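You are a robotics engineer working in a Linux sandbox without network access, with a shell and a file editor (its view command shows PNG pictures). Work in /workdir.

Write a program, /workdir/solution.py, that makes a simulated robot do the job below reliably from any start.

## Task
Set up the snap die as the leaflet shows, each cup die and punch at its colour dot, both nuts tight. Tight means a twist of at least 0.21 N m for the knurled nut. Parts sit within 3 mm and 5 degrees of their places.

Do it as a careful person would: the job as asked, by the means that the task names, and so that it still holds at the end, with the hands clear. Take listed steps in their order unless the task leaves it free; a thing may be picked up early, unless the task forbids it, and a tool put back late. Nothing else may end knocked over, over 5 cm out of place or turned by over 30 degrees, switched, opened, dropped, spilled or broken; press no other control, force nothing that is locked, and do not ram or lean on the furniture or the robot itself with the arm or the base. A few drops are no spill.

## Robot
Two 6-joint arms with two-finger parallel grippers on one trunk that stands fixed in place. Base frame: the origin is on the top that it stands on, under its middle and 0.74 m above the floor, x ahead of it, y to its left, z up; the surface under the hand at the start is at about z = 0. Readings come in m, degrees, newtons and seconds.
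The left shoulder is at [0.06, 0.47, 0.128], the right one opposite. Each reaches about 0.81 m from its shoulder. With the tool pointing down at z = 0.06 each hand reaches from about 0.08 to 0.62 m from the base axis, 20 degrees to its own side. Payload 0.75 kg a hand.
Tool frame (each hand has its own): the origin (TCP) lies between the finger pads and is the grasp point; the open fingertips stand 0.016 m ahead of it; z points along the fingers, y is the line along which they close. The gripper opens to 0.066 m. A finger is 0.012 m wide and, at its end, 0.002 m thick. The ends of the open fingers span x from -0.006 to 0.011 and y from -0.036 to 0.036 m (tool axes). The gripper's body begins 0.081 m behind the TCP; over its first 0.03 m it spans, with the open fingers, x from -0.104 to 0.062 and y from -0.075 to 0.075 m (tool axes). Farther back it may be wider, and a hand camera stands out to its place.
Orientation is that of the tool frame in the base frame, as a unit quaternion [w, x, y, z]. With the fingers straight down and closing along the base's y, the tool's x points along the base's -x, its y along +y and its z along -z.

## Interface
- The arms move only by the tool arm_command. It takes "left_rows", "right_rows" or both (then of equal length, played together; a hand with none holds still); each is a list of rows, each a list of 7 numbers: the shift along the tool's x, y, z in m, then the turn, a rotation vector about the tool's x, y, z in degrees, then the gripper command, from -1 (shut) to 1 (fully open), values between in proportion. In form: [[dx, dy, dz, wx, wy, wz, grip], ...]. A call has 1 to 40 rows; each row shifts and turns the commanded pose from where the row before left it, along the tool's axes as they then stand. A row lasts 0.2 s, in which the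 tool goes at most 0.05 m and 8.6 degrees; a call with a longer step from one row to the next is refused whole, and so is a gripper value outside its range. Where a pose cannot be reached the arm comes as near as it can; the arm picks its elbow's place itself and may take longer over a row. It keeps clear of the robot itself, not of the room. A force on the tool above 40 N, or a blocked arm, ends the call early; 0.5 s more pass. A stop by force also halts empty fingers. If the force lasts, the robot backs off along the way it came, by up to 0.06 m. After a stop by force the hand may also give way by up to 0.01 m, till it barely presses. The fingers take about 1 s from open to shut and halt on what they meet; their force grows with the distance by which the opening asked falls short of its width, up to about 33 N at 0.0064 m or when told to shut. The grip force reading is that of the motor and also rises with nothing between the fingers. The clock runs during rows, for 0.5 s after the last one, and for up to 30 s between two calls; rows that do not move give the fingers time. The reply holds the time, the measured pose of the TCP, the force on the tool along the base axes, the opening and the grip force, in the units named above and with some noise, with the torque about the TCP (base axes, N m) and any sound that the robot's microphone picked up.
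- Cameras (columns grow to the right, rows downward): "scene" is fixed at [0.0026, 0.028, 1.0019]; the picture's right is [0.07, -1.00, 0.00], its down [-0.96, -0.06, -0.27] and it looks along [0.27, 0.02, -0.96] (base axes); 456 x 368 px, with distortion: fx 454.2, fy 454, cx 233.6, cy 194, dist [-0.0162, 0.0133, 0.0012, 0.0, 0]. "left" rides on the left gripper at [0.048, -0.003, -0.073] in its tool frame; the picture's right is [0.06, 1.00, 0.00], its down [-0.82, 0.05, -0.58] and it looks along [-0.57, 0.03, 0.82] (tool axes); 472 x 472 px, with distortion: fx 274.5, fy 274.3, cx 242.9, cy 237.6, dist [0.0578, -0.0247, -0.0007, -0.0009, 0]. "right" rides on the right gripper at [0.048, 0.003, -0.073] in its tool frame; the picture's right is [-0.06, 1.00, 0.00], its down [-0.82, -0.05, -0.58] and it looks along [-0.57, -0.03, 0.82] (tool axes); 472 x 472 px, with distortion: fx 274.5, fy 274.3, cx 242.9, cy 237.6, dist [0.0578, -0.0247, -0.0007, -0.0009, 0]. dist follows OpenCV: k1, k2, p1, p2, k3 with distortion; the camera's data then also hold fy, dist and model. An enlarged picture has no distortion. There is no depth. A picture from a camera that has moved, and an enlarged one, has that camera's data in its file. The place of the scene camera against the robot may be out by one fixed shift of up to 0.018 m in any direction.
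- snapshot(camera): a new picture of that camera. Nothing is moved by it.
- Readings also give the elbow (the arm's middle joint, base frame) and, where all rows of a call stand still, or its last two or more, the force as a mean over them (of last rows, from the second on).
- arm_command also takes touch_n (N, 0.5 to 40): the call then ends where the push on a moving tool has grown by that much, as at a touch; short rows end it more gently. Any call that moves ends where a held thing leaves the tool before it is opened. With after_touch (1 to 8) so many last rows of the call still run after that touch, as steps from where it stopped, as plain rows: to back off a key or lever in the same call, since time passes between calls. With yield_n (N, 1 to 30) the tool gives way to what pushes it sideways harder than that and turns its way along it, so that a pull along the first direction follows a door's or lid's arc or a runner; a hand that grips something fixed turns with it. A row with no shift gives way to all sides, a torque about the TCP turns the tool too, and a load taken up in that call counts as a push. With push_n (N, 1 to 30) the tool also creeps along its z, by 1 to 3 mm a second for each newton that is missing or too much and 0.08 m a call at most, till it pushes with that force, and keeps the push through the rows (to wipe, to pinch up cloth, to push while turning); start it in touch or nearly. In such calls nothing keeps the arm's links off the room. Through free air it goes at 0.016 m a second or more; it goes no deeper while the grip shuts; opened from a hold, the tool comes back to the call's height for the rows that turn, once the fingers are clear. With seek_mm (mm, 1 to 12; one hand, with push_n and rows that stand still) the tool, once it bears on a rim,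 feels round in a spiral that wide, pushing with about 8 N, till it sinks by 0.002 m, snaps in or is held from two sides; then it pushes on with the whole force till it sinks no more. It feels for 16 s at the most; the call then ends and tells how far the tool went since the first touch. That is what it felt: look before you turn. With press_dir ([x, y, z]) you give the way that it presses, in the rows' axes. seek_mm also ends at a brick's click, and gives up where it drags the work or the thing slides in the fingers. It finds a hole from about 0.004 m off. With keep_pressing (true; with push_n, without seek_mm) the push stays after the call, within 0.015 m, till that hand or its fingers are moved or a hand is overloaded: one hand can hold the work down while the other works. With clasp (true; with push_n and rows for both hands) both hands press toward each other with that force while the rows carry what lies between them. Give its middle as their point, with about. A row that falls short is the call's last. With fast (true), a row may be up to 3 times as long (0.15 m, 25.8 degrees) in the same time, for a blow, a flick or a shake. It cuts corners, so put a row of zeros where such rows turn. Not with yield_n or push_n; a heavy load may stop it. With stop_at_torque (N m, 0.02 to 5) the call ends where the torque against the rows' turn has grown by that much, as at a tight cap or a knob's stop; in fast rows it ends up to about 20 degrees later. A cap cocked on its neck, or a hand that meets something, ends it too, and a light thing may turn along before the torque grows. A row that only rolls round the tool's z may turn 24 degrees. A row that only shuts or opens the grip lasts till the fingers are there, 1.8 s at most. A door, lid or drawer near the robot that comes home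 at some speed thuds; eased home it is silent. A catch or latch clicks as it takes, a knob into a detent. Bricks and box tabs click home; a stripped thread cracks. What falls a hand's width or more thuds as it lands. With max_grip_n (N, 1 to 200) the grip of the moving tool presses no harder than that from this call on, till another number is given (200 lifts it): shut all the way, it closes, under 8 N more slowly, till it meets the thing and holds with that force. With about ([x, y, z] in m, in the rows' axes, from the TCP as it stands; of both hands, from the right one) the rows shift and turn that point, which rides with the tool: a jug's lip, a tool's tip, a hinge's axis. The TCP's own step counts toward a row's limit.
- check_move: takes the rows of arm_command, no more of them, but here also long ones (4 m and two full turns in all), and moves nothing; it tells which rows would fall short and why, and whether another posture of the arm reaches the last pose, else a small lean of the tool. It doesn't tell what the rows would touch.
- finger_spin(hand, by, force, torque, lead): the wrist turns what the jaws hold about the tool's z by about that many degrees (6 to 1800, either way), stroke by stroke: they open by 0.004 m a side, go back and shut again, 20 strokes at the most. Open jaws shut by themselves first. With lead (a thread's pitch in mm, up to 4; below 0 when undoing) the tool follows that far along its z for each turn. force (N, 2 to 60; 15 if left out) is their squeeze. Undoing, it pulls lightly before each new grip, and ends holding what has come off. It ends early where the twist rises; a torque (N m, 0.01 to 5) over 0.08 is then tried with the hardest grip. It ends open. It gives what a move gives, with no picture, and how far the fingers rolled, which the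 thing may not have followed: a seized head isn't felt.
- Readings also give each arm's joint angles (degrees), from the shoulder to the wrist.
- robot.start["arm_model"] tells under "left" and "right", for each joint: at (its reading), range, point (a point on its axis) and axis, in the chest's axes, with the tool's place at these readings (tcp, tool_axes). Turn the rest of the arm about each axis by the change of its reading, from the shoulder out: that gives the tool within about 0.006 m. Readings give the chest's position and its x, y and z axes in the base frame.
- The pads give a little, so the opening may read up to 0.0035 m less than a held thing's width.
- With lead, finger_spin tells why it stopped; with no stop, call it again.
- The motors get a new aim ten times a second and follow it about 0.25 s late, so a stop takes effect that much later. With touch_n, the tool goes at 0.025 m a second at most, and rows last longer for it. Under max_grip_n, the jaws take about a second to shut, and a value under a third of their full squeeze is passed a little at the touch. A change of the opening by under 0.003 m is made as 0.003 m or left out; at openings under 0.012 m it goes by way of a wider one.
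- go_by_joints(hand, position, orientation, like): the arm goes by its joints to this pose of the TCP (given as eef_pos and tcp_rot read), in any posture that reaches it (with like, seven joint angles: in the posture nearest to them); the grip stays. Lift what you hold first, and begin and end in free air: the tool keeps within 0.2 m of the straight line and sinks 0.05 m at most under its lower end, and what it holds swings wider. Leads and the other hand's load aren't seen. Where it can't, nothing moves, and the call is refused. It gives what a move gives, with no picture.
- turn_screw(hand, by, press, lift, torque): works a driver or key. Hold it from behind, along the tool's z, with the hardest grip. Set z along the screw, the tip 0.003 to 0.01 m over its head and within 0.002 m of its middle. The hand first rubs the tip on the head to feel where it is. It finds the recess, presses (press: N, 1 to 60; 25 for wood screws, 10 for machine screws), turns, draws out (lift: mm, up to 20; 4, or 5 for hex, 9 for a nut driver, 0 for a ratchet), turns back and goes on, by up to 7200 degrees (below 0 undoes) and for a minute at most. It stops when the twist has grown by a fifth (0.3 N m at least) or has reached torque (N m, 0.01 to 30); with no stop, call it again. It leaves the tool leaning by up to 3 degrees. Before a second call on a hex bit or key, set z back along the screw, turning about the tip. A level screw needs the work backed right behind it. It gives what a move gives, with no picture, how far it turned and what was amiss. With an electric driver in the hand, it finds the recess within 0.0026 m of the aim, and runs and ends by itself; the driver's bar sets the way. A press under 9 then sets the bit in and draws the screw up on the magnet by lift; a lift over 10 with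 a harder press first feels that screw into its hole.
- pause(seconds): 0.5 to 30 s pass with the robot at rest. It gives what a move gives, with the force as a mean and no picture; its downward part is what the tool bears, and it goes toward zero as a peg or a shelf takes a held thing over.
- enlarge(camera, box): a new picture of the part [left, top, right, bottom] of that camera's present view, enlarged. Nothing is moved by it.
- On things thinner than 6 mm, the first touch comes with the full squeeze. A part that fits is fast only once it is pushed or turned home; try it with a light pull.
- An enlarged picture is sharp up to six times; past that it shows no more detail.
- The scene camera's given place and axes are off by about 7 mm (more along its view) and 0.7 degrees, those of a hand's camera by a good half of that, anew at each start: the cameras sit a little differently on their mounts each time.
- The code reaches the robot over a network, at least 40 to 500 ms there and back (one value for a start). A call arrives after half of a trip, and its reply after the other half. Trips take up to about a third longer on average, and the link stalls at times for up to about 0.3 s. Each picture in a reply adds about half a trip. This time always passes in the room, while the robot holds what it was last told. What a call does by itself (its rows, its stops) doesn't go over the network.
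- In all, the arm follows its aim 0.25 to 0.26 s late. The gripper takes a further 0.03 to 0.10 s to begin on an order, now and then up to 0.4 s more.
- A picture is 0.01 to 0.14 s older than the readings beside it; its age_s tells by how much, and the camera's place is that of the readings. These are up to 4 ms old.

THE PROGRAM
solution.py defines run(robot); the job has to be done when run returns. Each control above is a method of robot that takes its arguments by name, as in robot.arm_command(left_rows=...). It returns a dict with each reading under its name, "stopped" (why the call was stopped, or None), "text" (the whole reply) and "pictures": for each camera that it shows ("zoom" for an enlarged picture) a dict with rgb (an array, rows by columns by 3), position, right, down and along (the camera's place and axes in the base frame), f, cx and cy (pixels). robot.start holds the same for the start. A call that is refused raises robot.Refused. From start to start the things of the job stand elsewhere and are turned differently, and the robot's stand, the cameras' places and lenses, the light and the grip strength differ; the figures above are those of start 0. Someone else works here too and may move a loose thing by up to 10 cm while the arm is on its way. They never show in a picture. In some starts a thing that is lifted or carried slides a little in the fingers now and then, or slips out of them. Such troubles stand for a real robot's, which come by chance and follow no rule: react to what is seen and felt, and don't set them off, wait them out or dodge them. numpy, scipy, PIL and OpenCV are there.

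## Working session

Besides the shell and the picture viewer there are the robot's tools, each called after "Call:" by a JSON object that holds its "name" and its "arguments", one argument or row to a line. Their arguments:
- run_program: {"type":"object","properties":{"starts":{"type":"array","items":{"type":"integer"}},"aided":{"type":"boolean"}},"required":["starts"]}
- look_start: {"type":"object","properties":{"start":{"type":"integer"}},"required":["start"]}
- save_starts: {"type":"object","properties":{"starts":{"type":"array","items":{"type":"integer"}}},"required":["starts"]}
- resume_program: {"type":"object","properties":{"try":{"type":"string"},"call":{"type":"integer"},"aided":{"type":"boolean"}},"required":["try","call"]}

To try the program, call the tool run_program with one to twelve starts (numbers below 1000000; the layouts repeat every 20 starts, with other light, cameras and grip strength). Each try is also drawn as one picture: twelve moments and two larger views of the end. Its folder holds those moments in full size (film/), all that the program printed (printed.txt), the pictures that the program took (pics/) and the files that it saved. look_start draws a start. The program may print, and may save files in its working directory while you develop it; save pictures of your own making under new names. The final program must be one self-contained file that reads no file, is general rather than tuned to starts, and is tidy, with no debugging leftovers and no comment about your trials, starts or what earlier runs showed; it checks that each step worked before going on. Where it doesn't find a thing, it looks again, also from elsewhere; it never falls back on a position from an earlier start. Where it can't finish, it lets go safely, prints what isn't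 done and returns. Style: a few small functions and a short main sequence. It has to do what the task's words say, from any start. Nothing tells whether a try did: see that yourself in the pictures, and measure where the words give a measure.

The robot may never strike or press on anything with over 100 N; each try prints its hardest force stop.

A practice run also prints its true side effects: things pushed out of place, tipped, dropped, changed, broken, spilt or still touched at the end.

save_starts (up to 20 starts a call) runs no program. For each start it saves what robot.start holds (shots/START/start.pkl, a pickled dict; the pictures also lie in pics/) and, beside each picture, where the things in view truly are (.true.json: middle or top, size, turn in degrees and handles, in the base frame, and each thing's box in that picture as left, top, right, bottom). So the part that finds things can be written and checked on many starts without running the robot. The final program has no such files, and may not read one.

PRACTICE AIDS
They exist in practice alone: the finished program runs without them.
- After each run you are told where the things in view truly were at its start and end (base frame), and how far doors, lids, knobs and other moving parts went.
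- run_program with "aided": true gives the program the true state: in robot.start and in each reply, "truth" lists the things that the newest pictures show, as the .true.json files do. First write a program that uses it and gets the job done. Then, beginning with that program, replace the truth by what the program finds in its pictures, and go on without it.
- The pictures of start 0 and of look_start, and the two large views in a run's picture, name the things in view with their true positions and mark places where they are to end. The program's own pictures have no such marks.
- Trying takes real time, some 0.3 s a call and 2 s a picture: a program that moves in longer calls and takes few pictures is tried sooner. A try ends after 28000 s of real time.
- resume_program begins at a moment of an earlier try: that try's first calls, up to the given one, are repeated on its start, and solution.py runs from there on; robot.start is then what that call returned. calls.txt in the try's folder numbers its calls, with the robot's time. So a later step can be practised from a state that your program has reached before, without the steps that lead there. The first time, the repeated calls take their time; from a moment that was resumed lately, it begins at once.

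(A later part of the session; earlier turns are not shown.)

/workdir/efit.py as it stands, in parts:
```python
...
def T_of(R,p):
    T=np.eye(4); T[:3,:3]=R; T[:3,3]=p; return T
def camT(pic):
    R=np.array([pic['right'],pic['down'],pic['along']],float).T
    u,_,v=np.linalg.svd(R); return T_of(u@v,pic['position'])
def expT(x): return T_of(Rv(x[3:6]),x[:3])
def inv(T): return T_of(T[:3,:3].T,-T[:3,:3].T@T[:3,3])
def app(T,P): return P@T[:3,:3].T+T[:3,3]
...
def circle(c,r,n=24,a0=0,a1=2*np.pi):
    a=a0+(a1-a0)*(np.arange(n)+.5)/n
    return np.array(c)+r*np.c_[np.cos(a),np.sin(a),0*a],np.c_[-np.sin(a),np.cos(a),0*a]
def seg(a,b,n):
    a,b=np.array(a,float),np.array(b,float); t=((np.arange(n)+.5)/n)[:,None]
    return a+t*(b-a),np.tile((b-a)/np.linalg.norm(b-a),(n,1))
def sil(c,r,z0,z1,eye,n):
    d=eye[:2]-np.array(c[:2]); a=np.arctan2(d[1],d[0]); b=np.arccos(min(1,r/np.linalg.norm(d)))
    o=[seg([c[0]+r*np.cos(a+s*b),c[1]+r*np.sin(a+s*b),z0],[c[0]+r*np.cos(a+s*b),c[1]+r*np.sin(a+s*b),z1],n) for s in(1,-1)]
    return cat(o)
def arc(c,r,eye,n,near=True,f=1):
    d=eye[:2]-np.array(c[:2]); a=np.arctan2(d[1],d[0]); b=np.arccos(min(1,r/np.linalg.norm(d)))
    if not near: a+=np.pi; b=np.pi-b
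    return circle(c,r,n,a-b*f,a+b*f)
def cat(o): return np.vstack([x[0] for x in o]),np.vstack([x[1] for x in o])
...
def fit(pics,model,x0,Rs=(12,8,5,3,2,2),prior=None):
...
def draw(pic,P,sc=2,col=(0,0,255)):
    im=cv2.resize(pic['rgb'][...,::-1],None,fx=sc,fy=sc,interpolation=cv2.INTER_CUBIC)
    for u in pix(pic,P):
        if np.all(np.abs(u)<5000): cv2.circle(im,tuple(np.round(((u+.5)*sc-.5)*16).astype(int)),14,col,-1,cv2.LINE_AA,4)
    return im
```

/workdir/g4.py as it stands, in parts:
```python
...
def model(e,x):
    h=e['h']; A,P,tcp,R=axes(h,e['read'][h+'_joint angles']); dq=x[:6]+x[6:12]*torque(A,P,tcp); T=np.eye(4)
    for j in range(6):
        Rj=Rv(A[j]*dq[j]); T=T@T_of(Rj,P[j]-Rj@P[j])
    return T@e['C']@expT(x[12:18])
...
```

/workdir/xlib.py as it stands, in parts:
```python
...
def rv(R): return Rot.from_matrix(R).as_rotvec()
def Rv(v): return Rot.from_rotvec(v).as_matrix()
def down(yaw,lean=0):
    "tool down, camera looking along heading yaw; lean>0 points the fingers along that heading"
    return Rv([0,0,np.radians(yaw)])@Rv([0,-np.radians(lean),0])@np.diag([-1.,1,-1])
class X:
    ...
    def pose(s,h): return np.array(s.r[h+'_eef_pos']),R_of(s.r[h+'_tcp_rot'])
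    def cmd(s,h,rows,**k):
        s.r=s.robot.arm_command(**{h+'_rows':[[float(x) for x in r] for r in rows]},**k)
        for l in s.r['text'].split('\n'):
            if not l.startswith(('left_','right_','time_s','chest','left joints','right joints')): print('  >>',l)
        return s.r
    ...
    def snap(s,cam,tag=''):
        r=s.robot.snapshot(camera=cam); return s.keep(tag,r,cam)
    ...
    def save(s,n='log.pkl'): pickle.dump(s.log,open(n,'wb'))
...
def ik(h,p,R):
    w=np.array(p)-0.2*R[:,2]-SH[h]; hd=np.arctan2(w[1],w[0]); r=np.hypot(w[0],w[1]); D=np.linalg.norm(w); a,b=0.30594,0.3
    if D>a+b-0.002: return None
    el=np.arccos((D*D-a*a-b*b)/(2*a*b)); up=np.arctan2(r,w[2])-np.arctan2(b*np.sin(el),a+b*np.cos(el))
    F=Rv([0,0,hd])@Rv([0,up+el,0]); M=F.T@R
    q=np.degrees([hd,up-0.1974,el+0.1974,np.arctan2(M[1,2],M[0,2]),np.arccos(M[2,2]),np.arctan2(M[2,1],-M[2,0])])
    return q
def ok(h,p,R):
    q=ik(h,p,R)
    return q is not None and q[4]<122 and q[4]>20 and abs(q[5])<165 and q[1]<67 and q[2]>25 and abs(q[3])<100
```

View /workdir/v/a.png

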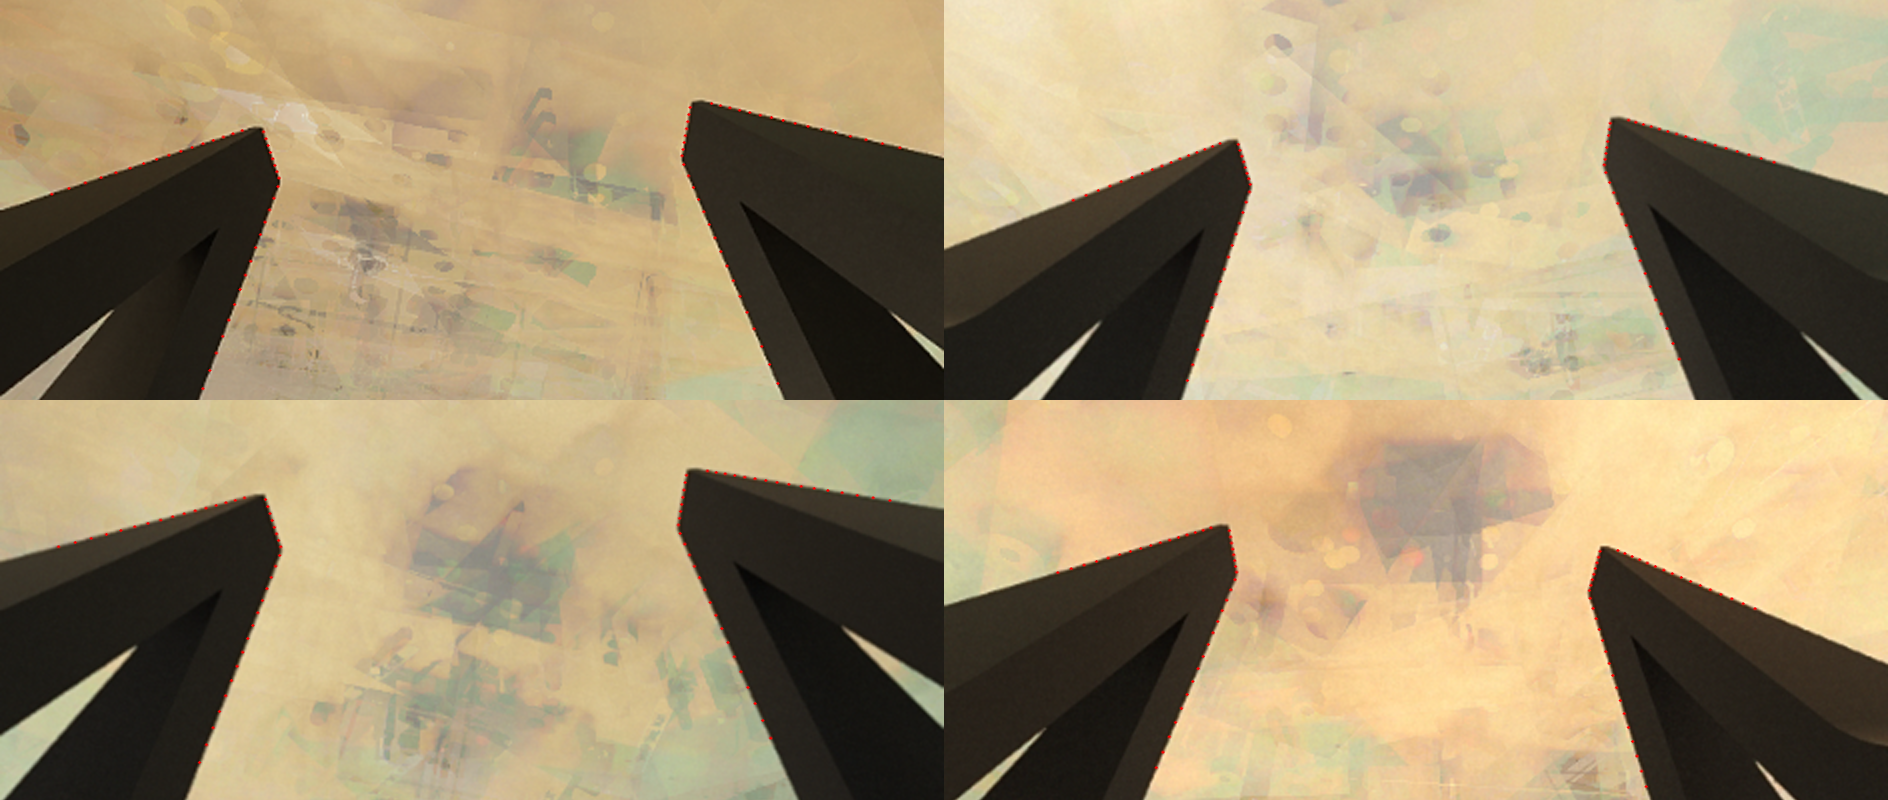

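```bash
cd /workdir; cat > g6.py <<'E'
import pickle
src=open('g4.py').read().split("e=D[5][0]")[0]; exec(src)
L=pickle.load(open('runs/005_start5/log.pkl','rb'))
X={'right':np.r_[np.radians([0.66,0.51,-0.22,-2.82,1.2,1.13]),np.zeros(6),np.array([1.26,-3.21,11.95])/1000,np.radians([-.09,-.09,-.07])],
   'left':np.r_[np.radians([0.54,-0.61,1.27,-1.83,-0.69,-0.74]),np.zeros(6),np.array([1.69,-.43,.14])/1000,np.radians([-.28,.64,.32])]}
def Ttrue(e): return model(dict(h=e['cam'],read=e['read'],C=camT(e['pic'])),X[e['cam']])
def hit(e,uv,z):
    p=e['pic']; T=Ttrue(e); u=471-np.array(uv,float); d=T[:3,:3]@[(u[0]-p['cx'])/p['f'],(u[1]-p['cy'])/p['f'],1]; return T[:3,3]+d*(z-T[2,3])/d[2]
def rings(D,eye,spec):
    o=[]
    for kind,*a in spec(D/1000):
        if kind=='c': o.append(circle([0,0,a[1]],a[0],28))
        if kind=='n': o.append(arc([0,0,a[1]],a[0],eye,14,True,a[2] if len(a)>2 else 1))
        if kind=='s': o.append(sil([0,0],a[0],a[1],a[2],eye,8))
    return cat(o)
ims=[]
def go(i,uv,ztop,D0,spec,w):
    e=L[i]; c=hit(e,uv,ztop); Ti=inv(Ttrue(e)); D0=np.array(D0,float)
    def m(x,k):
        T=Ti@T_of(Rv([x[3],x[4],0]),c+x[:3]); P,t=rings(x[5:],inv(T)[:3,3],spec); return app(T,P),t@T[:3,:3].T
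    x,s=fit([e['pic']],m,np.r_[np.zeros(5),D0],Rs=(10,8,6,4,3,2),prior=lambda x:np.r_[(x[5:]-D0)*w,x[2]/.003,x[3:5]/.001])
    print(e['tag'],(c+x[:3])*1000,np.degrees(x[3:5]),x[5:],np.median(abs(s.fun))); ims.append(draw(e['pic'],m(x,0)[0],1.3)[::-1,::-1])
cup=lambda D:[('c',D[1],0),('n',D[0],-D[2]),('s',D[0],-D[2],-D[3]),('n',D[0],-D[3]),('n',D[4],-D[5],.8),('s',D[4],-D[5],-D[5]+.002)]
for i,uv in((29,[266,148]),(31,[266,138]),(33,[265,154])): go(i,uv,.034,[10,8.7,1.3,15,6,25],cup,np.array([100,1,1,1,1,1]))
go(25,[193,64],.059,[11,9.6,1.3,10,6,50,4],lambda D:[('c',D[1],0),('c',D[6],0),('n',D[0],-D[2]),('s',D[0],-D[2],-D[3]),('n',D[0],-D[3]),('n',D[4],-D[5]),('s',D[4],-D[5],-.025)],np.array([1,1,1,1,1,100,1]))
go(23,[164,147],.023,[14.2,4.4,14],lambda D:[('c',D[0],0),('c',D[1],0),('n',D[0],-D[2]),('s',D[0],0,-D[2])],np.array([1,1,100]))
go(35,[256,142],.054,[10,6.5,45],lambda D:[('c',D[1],0),('n',D[0],-D[2]),('s',D[0],0,-D[2])],np.array([1,1,100]))
cv2.imwrite('v/a.png',np.vstack([np.hstack(ims[:3]),np.hstack(ims[3:])]))
def bar(i,u0,u1,ztop,D0,holes):
    e=L[i]; a,b=hit(e,u0,ztop),hit(e,u1,ztop); print(np.linalg.norm(a-b)); c=(a+b)/2; yaw=np.arctan2(*(b-a)[1::-1]); Ti=inv(Ttrue(e)); D0=np.array(D0,float)
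    def m(x,k):
        T=Ti@T_of(Rv([0,0,yaw]),c)@expT(x[:6]); D=x[6:]/1000; l,w=D[:2]
        o=[seg([-l,w,0],[l,w,0],30),seg([-l,-w,0],[l,-w,0],30),seg([l,-w,0],[l,w,0],8),seg([-l,-w,0],[-l,w,0],8)]+[circle([y,0,0],r) for y,r in holes(D)]
        P,t=cat(o); return app(T,P),t@T[:3,:3].T
    x,s=fit([e['pic']],m,np.r_[np.zeros(6),D0],Rs=(14,10,8,6,4,3,2),prior=lambda x:np.r_[(x[6:]-D0)*[.3,.3,100,.3,.3,.3][:len(D0)]]); print(e['tag'],x[:3]*1000,np.degrees(x[3:6]),x[6:],np.median(abs(s.fun)))
    return draw(e['pic'],m(x,0)[0],1.3)[::-1,::-1]
a=bar(21,[151,54],[261,396],.014,[52,7,35,3.5],lambda D:[(-D[2],D[3]),(D[2],D[3])])
b=bar(27,[25,108],[434,330],.032,[102,18,85,6.5,34,6.3],lambda D:[(-D[2],D[3]),(D[2],D[3]),(0,D[5]),(D[4],D[5]),(-D[4],D[5])])
E7=pickle.load(open('runs/007_start5/log.pkl','rb')); e=[e for e in E7 if e['tag']=='grip'][0]
c=cv2.resize(e['pic']['rgb'][::-1,::-1,::-1][270:472,180:382],(614,614),interpolation=cv2.INTER_CUBIC)
cv2.imwrite('v/b.png',np.hstack([a,b,c]))
# pins and posts
T5=pickle.load(open('T5.pkl','rb')); pics=[];Ts=[]
for i in(0,4,8,12):
    for k in(1,2,3): pics.append(L[i+k]['pic']); Ts.append(inv(camT(pics[-1]))@camT(L[i]['pic'])@T5[i])
def m(x,k):
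    D=x/1000; eye=inv(Ts[k])[:3,3]; o=[]
    for s in(1,-1): o+=[circle([D[0],s*D[1],D[2]],D[3],12),sil([D[0],s*D[1]],D[4],0,.007,eye,4),arc([D[0],s*D[1],0],D[4],eye,6),circle([-.008,s*.085,D[5]],D[6],16)]
    P,t=cat(o); return app(Ts[k],P),t@Ts[k][:3,:3].T
for h in(10,12,14):
  x,s=fit(pics,m,[28,35,h,1.9,3,74.5,3],Rs=(5,4,3,2)); print(x,np.mean(abs(s.fun)<.5))
E
python3 g6.py
```

```text
cup0z [277.28 260.51  31.23] [ 0.   -0.01] [10.    9.02  1.1  14.08  5.98 23.69] 0.1826100476178994
cup1z [213.97 129.54  32.53] [-0. -0.] [10.    9.07  1.17 14.15  5.98 23.76] 0.14559677557051243
cup2z [277.82 313.19  30.57] [ 0.19 -0.  ] [10.    9.05  1.05 14.06  5.94 23.76] 0.19517787646992257
punchz [ 318.36 -240.13   56.56] [0.01 0.  ] [11.32 10.55  1.85 11.73  6.18 50.    4.2 ] 0.1737963645958184
nutz [ 246.22 -223.92   22.18] [0. 0.] [14.44  4.47 14.  ] 0.10075537914566421
springz [359.4  185.1   43.86] [ 0.01 -0.01] [11.53  7.61 45.  ] 0.47723084759313267
0.07592230534885616
guidez [ 3.69 -1.09  9.24] [ 0.55 -0.19  0.12] [47.74  6.2  35.    3.35] 0.1953509995103123
0.17107588473290627
platez [ 2.82  0.15 -1.17] [2.33 4.08 2.05] [95.02 17.51 85.    6.49 34.01  6.54] 0.0821406245231672
[27.38 34.65 11.03  1.92  2.76 74.96  3.02] 0.3785310734463277
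[28.18 34.43 11.37  1.99  3.32 74.96  3.02] 0.33879781420765026
[28.37 35.24 14.57  2.15  3.17 74.96  3.02] 0.3076923076923077
```

View /workdir/v/a.png

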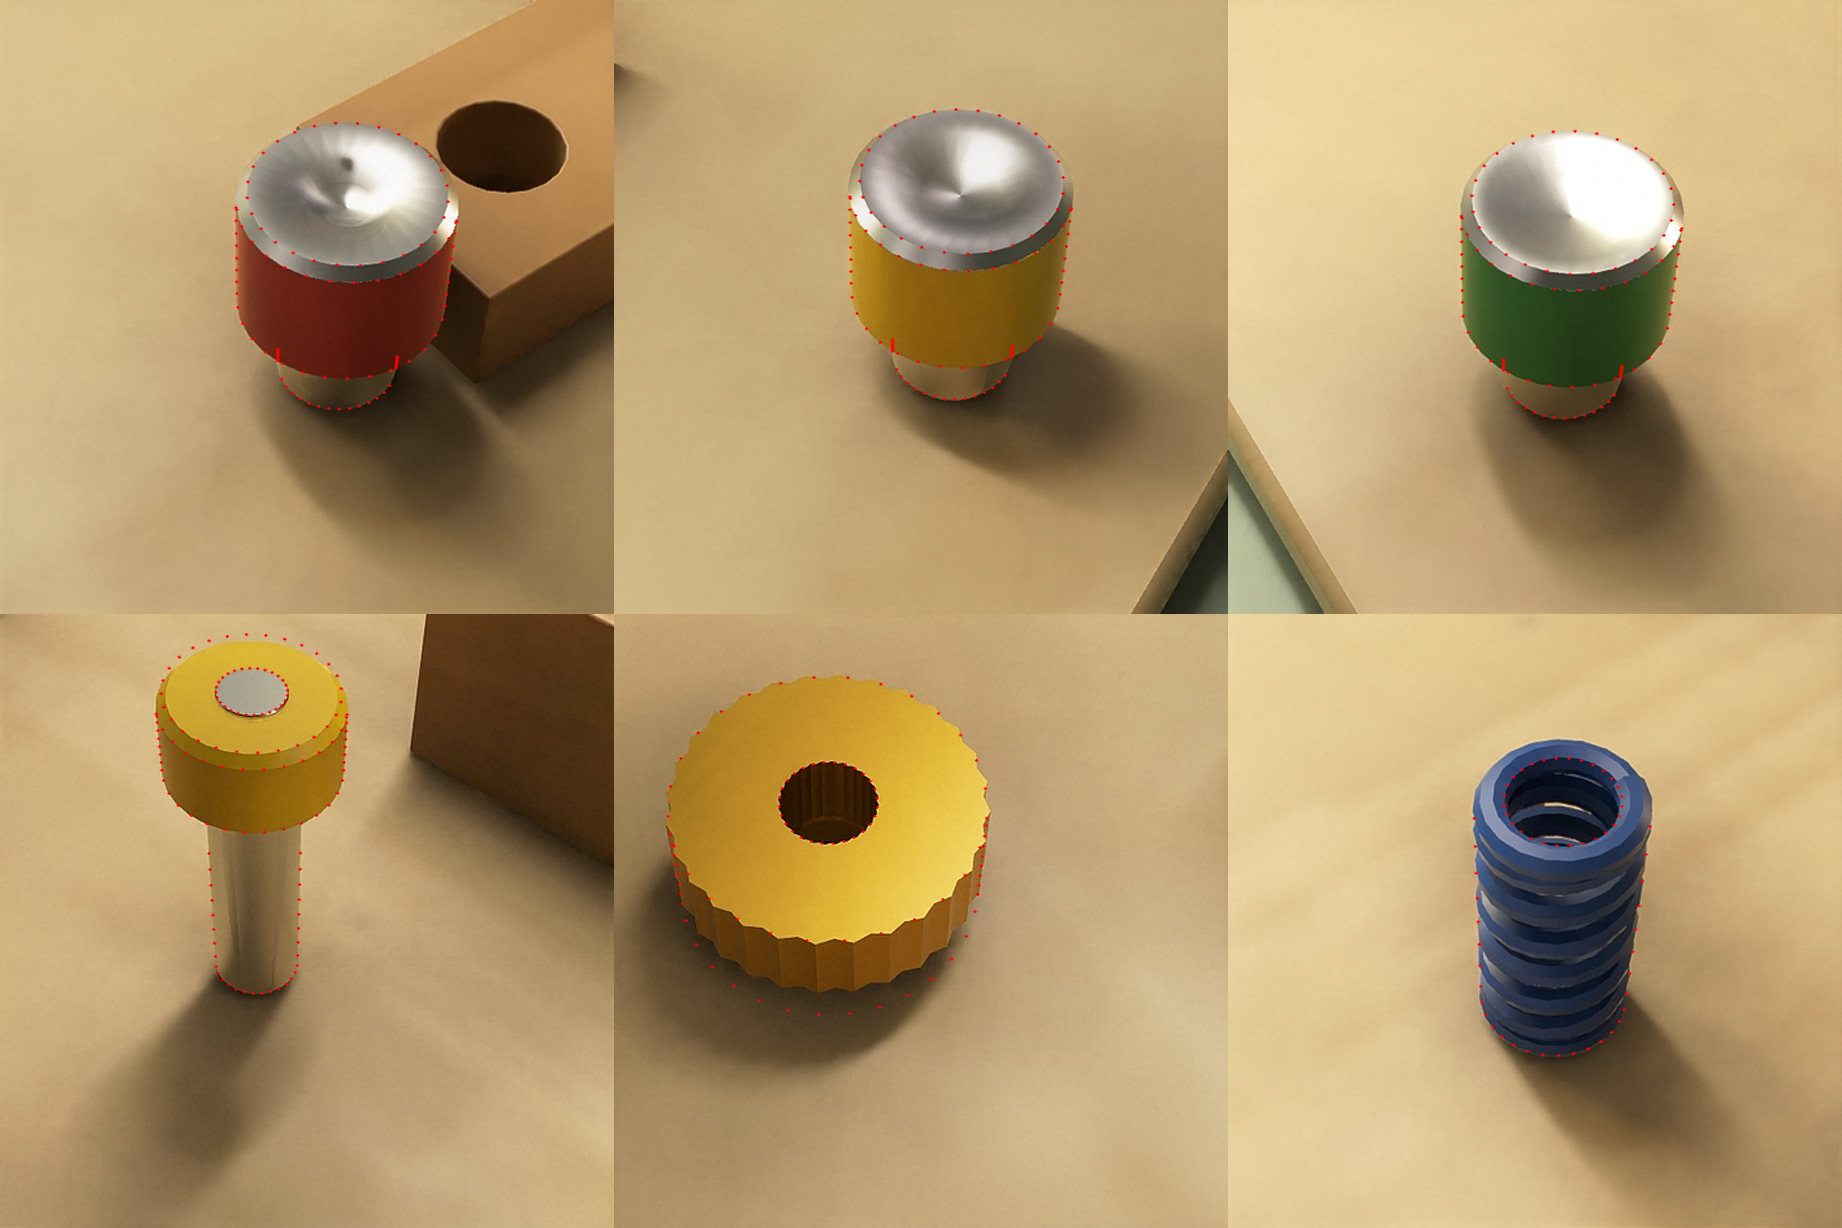

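View /workdir/v/b.png

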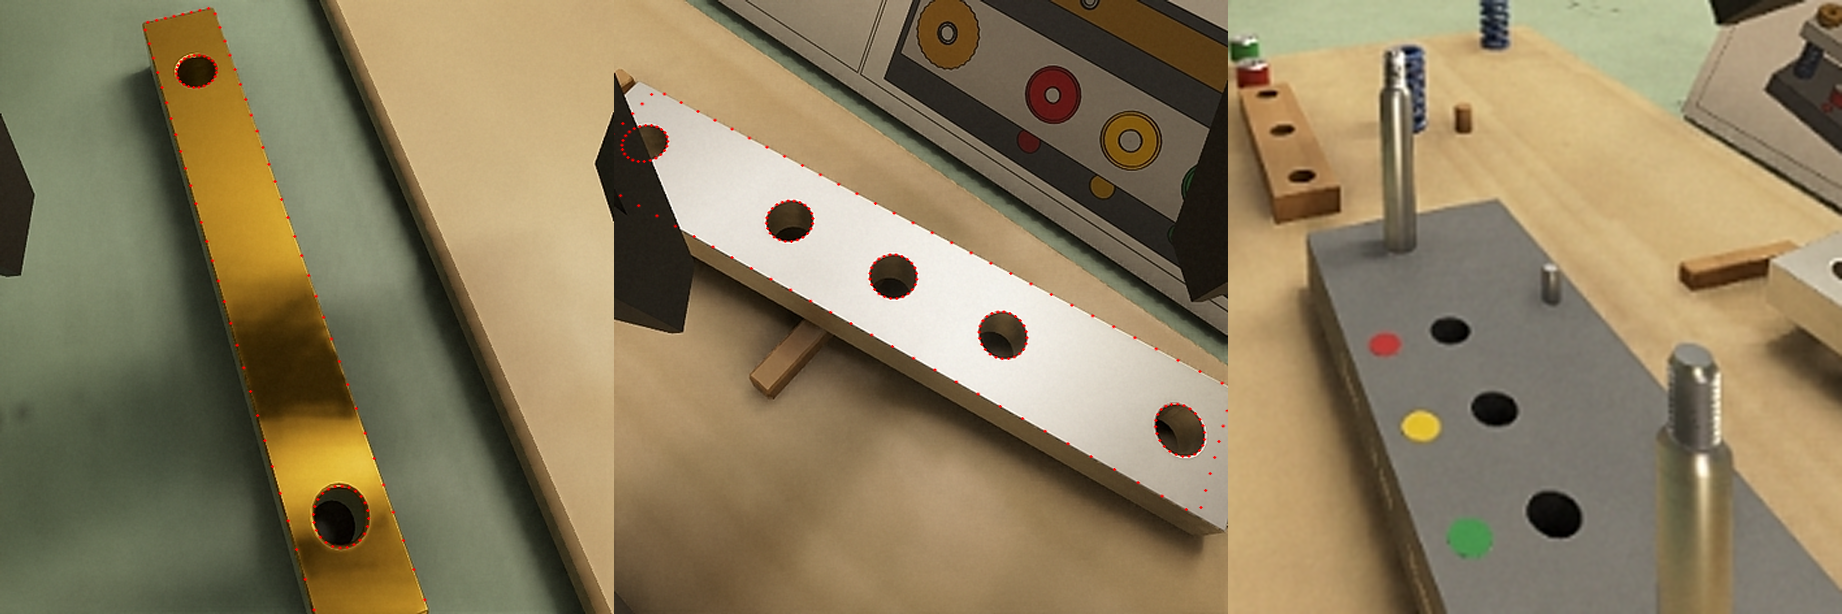

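```bash
cd /workdir
cat > e4.py <<'E'
def run(robot):
    x=X(robot); np.set_printoptions(precision=1,suppress=True,linewidth=150)
    h='right'; R0=down(60)
    x.go('left',[0.25,0.42,0.25],down(0))
    x.go(h,[.31,-.04,.17],R0,2,still=5)
    p0=x.pose(h)[0]; c=np.zeros(3); a=Rv([0,0,np.radians(60)])
    def rep(t): 
        p,R=x.pose(h); print(t,'cmd',c*1000,'got',a.T@(p-p0)*1000,'rot',np.degrees(a.T@rv(R@R0.T)),'F',a.T@x.r[h+'_wrist_force'],x.r['time_s'])
    def mv(ds,still=0):
        nonlocal c
        x.cmd(h,[[*(R0.T@a@np.array(d)/1000),0,0,0,1] for d in ds]+[[0,0,0,0,0,0,1]]*still); c=c+np.sum(ds,0)/1000
    for ax in(1,0,2):
        e=np.eye(3)[ax]
        for s in(1,1,1,1,1,-1,-1,-1,-1,-1,-1,-1):
            mv([e*s]); rep('step')
        x.r=robot.pause(seconds=1); rep('pause')
        x.r=robot.pause(seconds=3); rep('pause')
    for k in range(4):
        mv([[0,0,10]]*3); rep('up'); x.r=robot.pause(seconds=1); rep('pause')
        mv([[0,0,-10]]*2); rep('down');  x.r=robot.pause(seconds=1); rep('pause')
        for j in range(3): mv([[0,(k-1.5)*.5,-3.33]]); rep('down')
E
cat xlib.py e4.py > solution.py
```

```text
(no output)
```

Call:
{"name": "run_program", "arguments": {
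  "starts": [5]
}}

```text
start 5: the program ran to its end; ended at 90 s after 73 calls; force stops 0; side effects: none; picture: runs/008_start5/film.png
truly, at the start (base frame, m): cup die middle [0.28, 0.26, 0.022], turned 145.0 degrees; snap punch middle [0.419, -0.396, 0.034], turned 169.0 degrees; cup die middle [0.215, 0.129, 0.022], turned 96.0 degrees; snap punch middle [0.317, -0.242, 0.034], turned -40.0 degrees; cup die middle [0.281, 0.313, 0.022], turned -147.0 degrees; snap punch middle [0.456, -0.293, 0.034], turned -8.0 degrees; die spring middle [0.46, 0.302, 0.032], turned -9.0 degrees; die spring middle [0.357, 0.189, 0.032], turned -104.0 degrees; edge guide middle [0.155, -0.137, 0.007], turned -89.0 degrees; punch plate middle [0.453, -0.117, 0.024], turned -79.0 degrees; knurled nut middle [0.247, -0.225, 0.016], turned -74.0 degrees; knurled nut middle [0.266, -0.325, 0.016], turned -157.0 degrees; die bolster middle [0.315, -0.045, 0.057], turned -90.0 degrees; snap die kit board middle [0.345, -0.045, 0.025], turned -90.0 degrees; snap die leaflet middle [0.612, -0.045, 0.133], turned -90.0 degrees
truly, at the end (base frame, m): cup die middle [0.28, 0.26, 0.022], turned 145.0 degrees; snap punch middle [0.419, -0.396, 0.034], turned 169.0 degrees; cup die middle [0.215, 0.129, 0.022], turned 96.0 degrees; cup die middle [0.281, 0.313, 0.022], turned -147.0 degrees; snap punch middle [0.456, -0.293, 0.034], turned -8.0 degrees; die spring middle [0.46, 0.302, 0.032], turned -9.0 degrees; die spring middle [0.357, 0.189, 0.032], turned -104.0 degrees; edge guide middle [0.155, -0.137, 0.007], turned -89.0 degrees; punch plate middle [0.453, -0.117, 0.024], turned -79.0 degrees; knurled nut middle [0.247, -0.225, 0.016], turned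 -74.0 degrees; die bolster middle [0.315, -0.045, 0.057], turned -90.0 degrees; snap die kit board middle [0.345, -0.045, 0.025], turned -90.0 degrees; snap die leaflet middle [0.612, -0.045, 0.133], turned -90.0 degrees
ot [-1.1 -0.4 17.6] rot [-0.1  0.6  0.1] F [-5.1  0.6 -3.6] 57.0
pause cmd [-2. -2. 28.] got [-0.8 -0.4 18.6] rot [-0.1  0.5  0.2] F [-4.4  0.5 -2.9] 58.7
down cmd [-2. -2.  8.] got [ 1.  -0.6 -0.1] rot [-0.1  0.5  0.2] F [6.1 0.3 2.5] 59.8
pause cmd [-2. -2.  8.] got [ 0.5 -0.7 -0.8] rot [-0.1  0.5  0.2] F [ 5.9 -0.6  2. ] 61.5
down cmd [-2.  -2.8  4.7] got [ 0.7 -0.5 -3.7] rot [-0.1  0.5  0.2] F [ 6.2 -0.3  2.3] 62.4
down cmd [-2.  -3.5  1.3] got [ 0.8 -0.8 -7.3] rot [-0.1  0.5  0.2] F [4.9 0.3 2.7] 63.3
down cmd [-2.  -4.2 -2. ] got [  0.8  -0.7 -10.6] rot [-0.1  0.5  0.2] F [6.3 0.1 2.5] 64.2
up cmd [-2.  -4.2 28. ] got [-1.5 -2.2 17.7] rot [-0.1  0.6  0.2] F [-4.9 -0.3 -3.5] 65.4
pause cmd [-2.  -4.2 28. ] got [-1.3 -2.4 18.4] rot [-0.1  0.6  0.2] F [-5.3  0.4 -2.8] 67.1
down cmd [-2.  -4.2  8. ] got [ 1.2 -2.2  1.7] rot [-0.1  0.2  0.2] F [ 5.1 -0.1  2.3] 68.2
pause cmd [-2.  -4.2  8. ] got [ 1.1 -2.   1.2] rot [-0.1  0.3  0.2] F [4.5 1.1 2.4] 69.9
down cmd [-2.  -4.5  4.7] got [ 0.8 -2.2 -1.5] rot [-0.1  0.3  0.2] F [5.5 0.1 1.3] 70.8
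down cmd [-2.  -4.8  1.3] got [ 1.2 -2.4 -5.2] rot [-0.1  0.3  0.2] F [ 5.7 -0.3  1.6] 71.7
down cmd [-2. -5. -2.] got [ 1.  -2.7 -8.6] rot [-0.1  0.3  0.2] F [ 6.1 -0.   2.8] 72.5
up cmd [-2. -5. 28.] got [-2.  -3.  16.8] rot [-0.1  0.7  0.3] F [-5.  -0.3 -3.3] 73.8
pause cmd [-2. -5. 28.] got [-1.7 -3.1 17.9] rot [-0.1  0.6  0.3] F [-6.1 -0.2 -2.8] 75.5
down cmd [-2. -5.  8.] got [ 1.2 -3.1  2.7] rot [-0.1  0.1  0.3] F [5.6 0.1 3.3] 76.6
pause cmd [-2. -5.  8.] got [ 1.1 -3.2  2.2] rot [-0.1  0.2  0.3] F [5.  1.  1.6] 78.3
down cmd [-2.  -4.8  4.7] got [ 0.6 -3.1 -1.8] rot [-0.1  0.3  0.3] F [ 4.5 -0.   2.3] 79.2
down cmd [-2.  -4.5  1.4] got [ 1.2 -3.  -5.1] rot [-0.1  0.2  0.3] F [ 5.1 -0.2  2.9] 80.0
down cmd [-2.  -4.2 -2. ] got [ 1.5 -3.  -7.2] rot [-0.1  0.1  0.2] F [5.5 0.5 2.5] 80.9
up cmd [-2.  -4.2 28. ] got [-1.6 -3.1 19.3] rot [-0.   0.4  0.2] F [-5.5 -0.1 -3.5] 82.2
pause cmd [-2.  -4.2 28. ] got [-1.1 -3.1 21.2] rot [-0.1  0.3  0.3] F [-6.  -0.1 -2.2] 83.9
down cmd [-2.  -4.2  8. ] got [ 1.2 -3.   2.7] rot [-0.1  0.1  0.3] F [ 4.8 -0.6  3.6] 85.1
pause cmd [-2.  -4.2  8. ] got [ 0.6 -2.9  1.5] rot [-0.1  0.3  0.3] F [ 4.4 -0.2  1.7] 86.8
down cmd [-2.  -3.5  4.7] got [ 0.6 -3.1 -1.7] rot [-0.1  0.3  0.3] F [ 4.7 -0.4  2.2] 87.6
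down cmd [-2.  -2.8  1.4] got [ 0.5 -2.3 -6.2] rot [-0.1  0.5  0.3] F [ 5.8 -0.5  2.3] 88.5
down cmd [-2. -2. -2.] got [ 1.2 -0.8 -7.6] rot [-0.1  0.2  0.3] F [5.1 0.6 1.9] 89.4
```

```bash
cd /workdir; head -48 runs/008*/printed.txt
```

```text
step cmd [0. 1. 0.] got [ 0.1  0.9 -0.3] rot [-0.1 -0.4  0. ] F [-3.9 -0.7 -0.3] 8.7
step cmd [0. 2. 0.] got [ 0.2  1.7 -0.4] rot [-0.1 -0.4  0.1] F [-1.4 -0.4  0.4] 9.6
step cmd [0. 3. 0.] got [ 0.2  2.6 -0.6] rot [-0.1 -0.4  0.3] F [-1.2 -0.3  0.5] 10.4
step cmd [0. 4. 0.] got [ 0.4  3.9 -0.6] rot [-0.1 -0.4  0.3] F [-2.2 -0.8  0.7] 11.3
step cmd [0. 5. 0.] got [ 0.5  5.  -0.7] rot [-0.1 -0.4  0.3] F [-1.  -0.3  1.2] 12.2
step cmd [0. 4. 0.] got [ 0.6  5.4 -0.9] rot [-0.1 -0.4  0.3] F [-1.7  0.   0.8] 13.1
step cmd [0. 3. 0.] got [ 0.7  5.5 -1. ] rot [-0.1 -0.4  0.3] F [-0.3  0.3  0.6] 14.0
step cmd [0. 2. 0.] got [ 0.7  5.4 -1.1] rot [-0.1 -0.4  0.3] F [-3. -0.  0.] 14.9
step cmd [0. 1. 0.] got [ 0.8  3.9 -1.3] rot [-0.1 -0.4  0.3] F [-1.2  0.6  1.5] 15.8
step cmd [0. 0. 0.] got [ 0.6  2.4 -1.2] rot [-0.1 -0.4  0.3] F [-2.9  0.5 -0.1] 16.6
step cmd [ 0. -1.  0.] got [ 0.8  1.8 -1.4] rot [-0.1 -0.4  0.3] F [-1.5  0.6 -0.2] 17.5
step cmd [ 0. -2.  0.] got [ 0.8  1.3 -1.5] rot [-0.1 -0.4  0.3] F [-1.5  0.   0.3] 18.4
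pause cmd [ 0. -2.  0.] got [ 0.8  0.9 -1.7] rot [-0.1 -0.4  0.3] F [-1.5  0.5  0.6] 20.1
pause cmd [ 0. -2.  0.] got [ 0.9  0.6 -1.9] rot [-0.1 -0.4  0.3] F [-1.2 -0.1 -0.3] 23.8
step cmd [ 1. -2.  0.] got [ 0.9  0.5 -1.9] rot [-0.1 -0.4  0.3] F [-4.3  0.7 -1.2] 24.7
step cmd [ 2. -2.  0.] got [ 1.4  0.4 -2.4] rot [-0.1 -0.4  0.3] F [-7.9  0.6 -3. ] 25.5
step cmd [ 3. -2.  0.] got [ 2.3  0.3 -1.9] rot [-0.1 -0.2  0.3] F [-8.2  0.9 -2.7] 26.4
step cmd [ 4. -2.  0.] got [ 3.8  0.2 -1.7] rot [-0.1 -0.2  0.3] F [-8.7  0.1 -3.7] 27.3
step cmd [ 5. -2.  0.] got [ 5.2  0.1 -1.3] rot [-0.1 -0.4  0.3] F [-8.3  0.8 -2.4] 28.2
step cmd [ 4. -2.  0.] got [ 5.4  0.1 -1.3] rot [-0.1 -0.4  0.3] F [-1.7  0.2  0. ] 29.1
step cmd [ 3. -2.  0.] got [ 5.4  0.1 -1.4] rot [-0.1 -0.4  0.3] F [ 1.4 -0.9  1.8] 30.0
step cmd [ 2. -2.  0.] got [ 5.  -0.1 -3.7] rot [-0.1 -0.1  0.2] F [4.9 0.7 2.6] 30.9
step cmd [ 1. -2.  0.] got [ 3.8  0.  -6.5] rot [-0.1  0.3  0.2] F [5.3 0.6 2. ] 31.7
step cmd [ 0. -2.  0.] got [  2.7  -0.1 -10. ] rot [-0.1  0.6  0.1] F [ 6.6 -0.   3. ] 32.6
step cmd [-1. -2.  0.] got [  2.6   0.1 -10.9] rot [-0.1  0.6  0.1] F [6.2 0.6 1.3] 33.5
step cmd [-2. -2.  0.] got [  1.5  -0.  -13.2] rot [-0.2  0.9  0.1] F [7.5 0.  1.1] 34.4
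pause cmd [-2. -2.  0.] got [  1.4  -0.1 -13.3] rot [-0.2  0.9  0.1] F [6.2 0.2 3.1] 36.1
pause cmd [-2. -2.  0.] got [  1.   -0.3 -12.8] rot [-0.2  0.9  0.1] F [ 5.8 -0.4  1.1] 39.7
step cmd [-2. -2.  1.] got [  0.9  -0.3 -12.7] rot [-0.2  0.9  0.1] F [ 1.7  0.3 -0.5] 40.6
step cmd [-2. -2.  2.] got [  0.9  -0.3 -12.5] rot [-0.2  0.9  0.1] F [ 4.3 -0.2  0.3] 41.5
step cmd [-2. -2.  3.] got [  0.1  -0.3 -12.4] rot [-0.1  1.1  0.1] F [ 1.7 -0.3 -0.5] 42.4
step cmd [-2. -2.  4.] got [ -0.9  -0.5 -12.3] rot [-0.1  1.2  0.1] F [-1.2 -0.5 -2.1] 43.3
step cmd [-2. -2.  5.] got [ -1.1  -0.3 -11.4] rot [-0.1  1.2  0.1] F [-3.1 -0.3 -2.6] 44.2
step cmd [-2. -2.  4.] got [ -1.1  -0.3 -10.9] rot [-0.1  1.2  0.1] F [-1.9 -0.5 -1. ] 45.0
step cmd [-2. -2.  3.] got [ -0.7  -0.4 -10.5] rot [-0.1  1.2  0.1] F [ 2.  -0.2 -0.8] 45.9
step cmd [-2. -2.  2.] got [ -0.2  -0.5 -10.3] rot [-0.1  1.1  0.1] F [ 2.7 -0.7 -0.2] 46.8
step cmd [-2. -2.  1.] got [  0.6  -0.5 -10.3] rot [-0.2  0.9  0.1] F [3.9 0.7 1.2] 47.7
step cmd [-2. -2.  0.] got [  1.2  -0.5 -10.4] rot [-0.1  0.7  0.1] F [ 6.7 -0.   1.4] 48.6
step cmd [-2. -2. -1.] got [  0.8  -0.4 -12.2] rot [-0.1  0.7  0.1] F [ 6.5 -0.4  1.4] 49.5
step cmd [-2. -2. -2.] got [  0.8  -0.4 -12.2] rot [-0.1  0.7  0.1] F [5.  0.5 1.1] 50.4
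pause cmd [-2. -2. -2.] got [  0.6  -0.5 -12.3] rot [-0.1  0.7  0.1] F [ 4.7 -0.7  1.1] 52.1
pause cmd [-2. -2. -2.] got [  0.4  -0.5 -12.2] rot [-0.1  0.7  0.1] F [ 4.  -0.1  1.2] 55.8
up cmd [-2. -2. 28.] got [-1.1 -0.4 17.6] rot [-0.1  0.6  0.1] F [-5.1  0.6 -3.6] 57.0
pause cmd [-2. -2. 28.] got [-0.8 -0.4 18.6] rot [-0.1  0.5  0.2] F [-4.4  0.5 -2.9] 58.7
down cmd [-2. -2.  8.] got [ 1.  -0.6 -0.1] rot [-0.1  0.5  0.2] F [6.1 0.3 2.5] 59.8
pause cmd [-2. -2.  8.] got [ 0.5 -0.7 -0.8] rot [-0.1  0.5  0.2] F [ 5.9 -0.6  2. ] 61.5
down cmd [-2.  -2.8  4.7] got [ 0.7 -0.5 -3.7] rot [-0.1  0.5  0.2] F [ 6.2 -0.3  2.3] 62.4
down cmd [-2.  -3.5  1.3] got [ 0.8 -0.8 -7.3] rot [-0.1  0.5  0.2] F [4.9 0.3 2.7] 63.3
```

```bash
cd /workdir
cat > e5.py <<'E'
def run(robot):
    x=X(robot); np.set_printoptions(precision=2,suppress=True)
    T=robot.start['truth']; T=T['things'] if isinstance(T,dict) else T
    B=[np.array(t['centre']) for t in T if t['name']=='die bolster'][0]; B[2]=0
    x.log.append(dict(tag='model',start=robot.start,B=B))
    x.go('right',[0.27,-0.36,0.24],down(20),speed=.045)
    for h,sg in(('left',1),('right',-1)):
        x.go(h,[.27,.13*sg,.2],down(-55*sg),still=2,speed=.045); x.snap(h,'cal')
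        for tag,p,yaw,lean in (('cal',(50,90,160),-130,0),('cal',(-10,70,150),-80,10),('cal',(10,70,150),-10,-10),('sur',(40,140,190),0,0),('sur',(-130,170,190),-90,15),('sur',(-180,230,190),-10,15),('sur',(0,370,190),-90,15)):
            P=B+np.array(p)*[1,sg,1]/1000; R=down(yaw*sg,lean)
            if not ok(h,P,R): print('not ok',h,p,ik(h,P,R))
            x.go(h,P,R,still=2,speed=.045,wspeed=8.4); x.snap(h,tag)
    x.save()
E
cat xlib.py e5.py > solution.py
```

```text
(no output)
```

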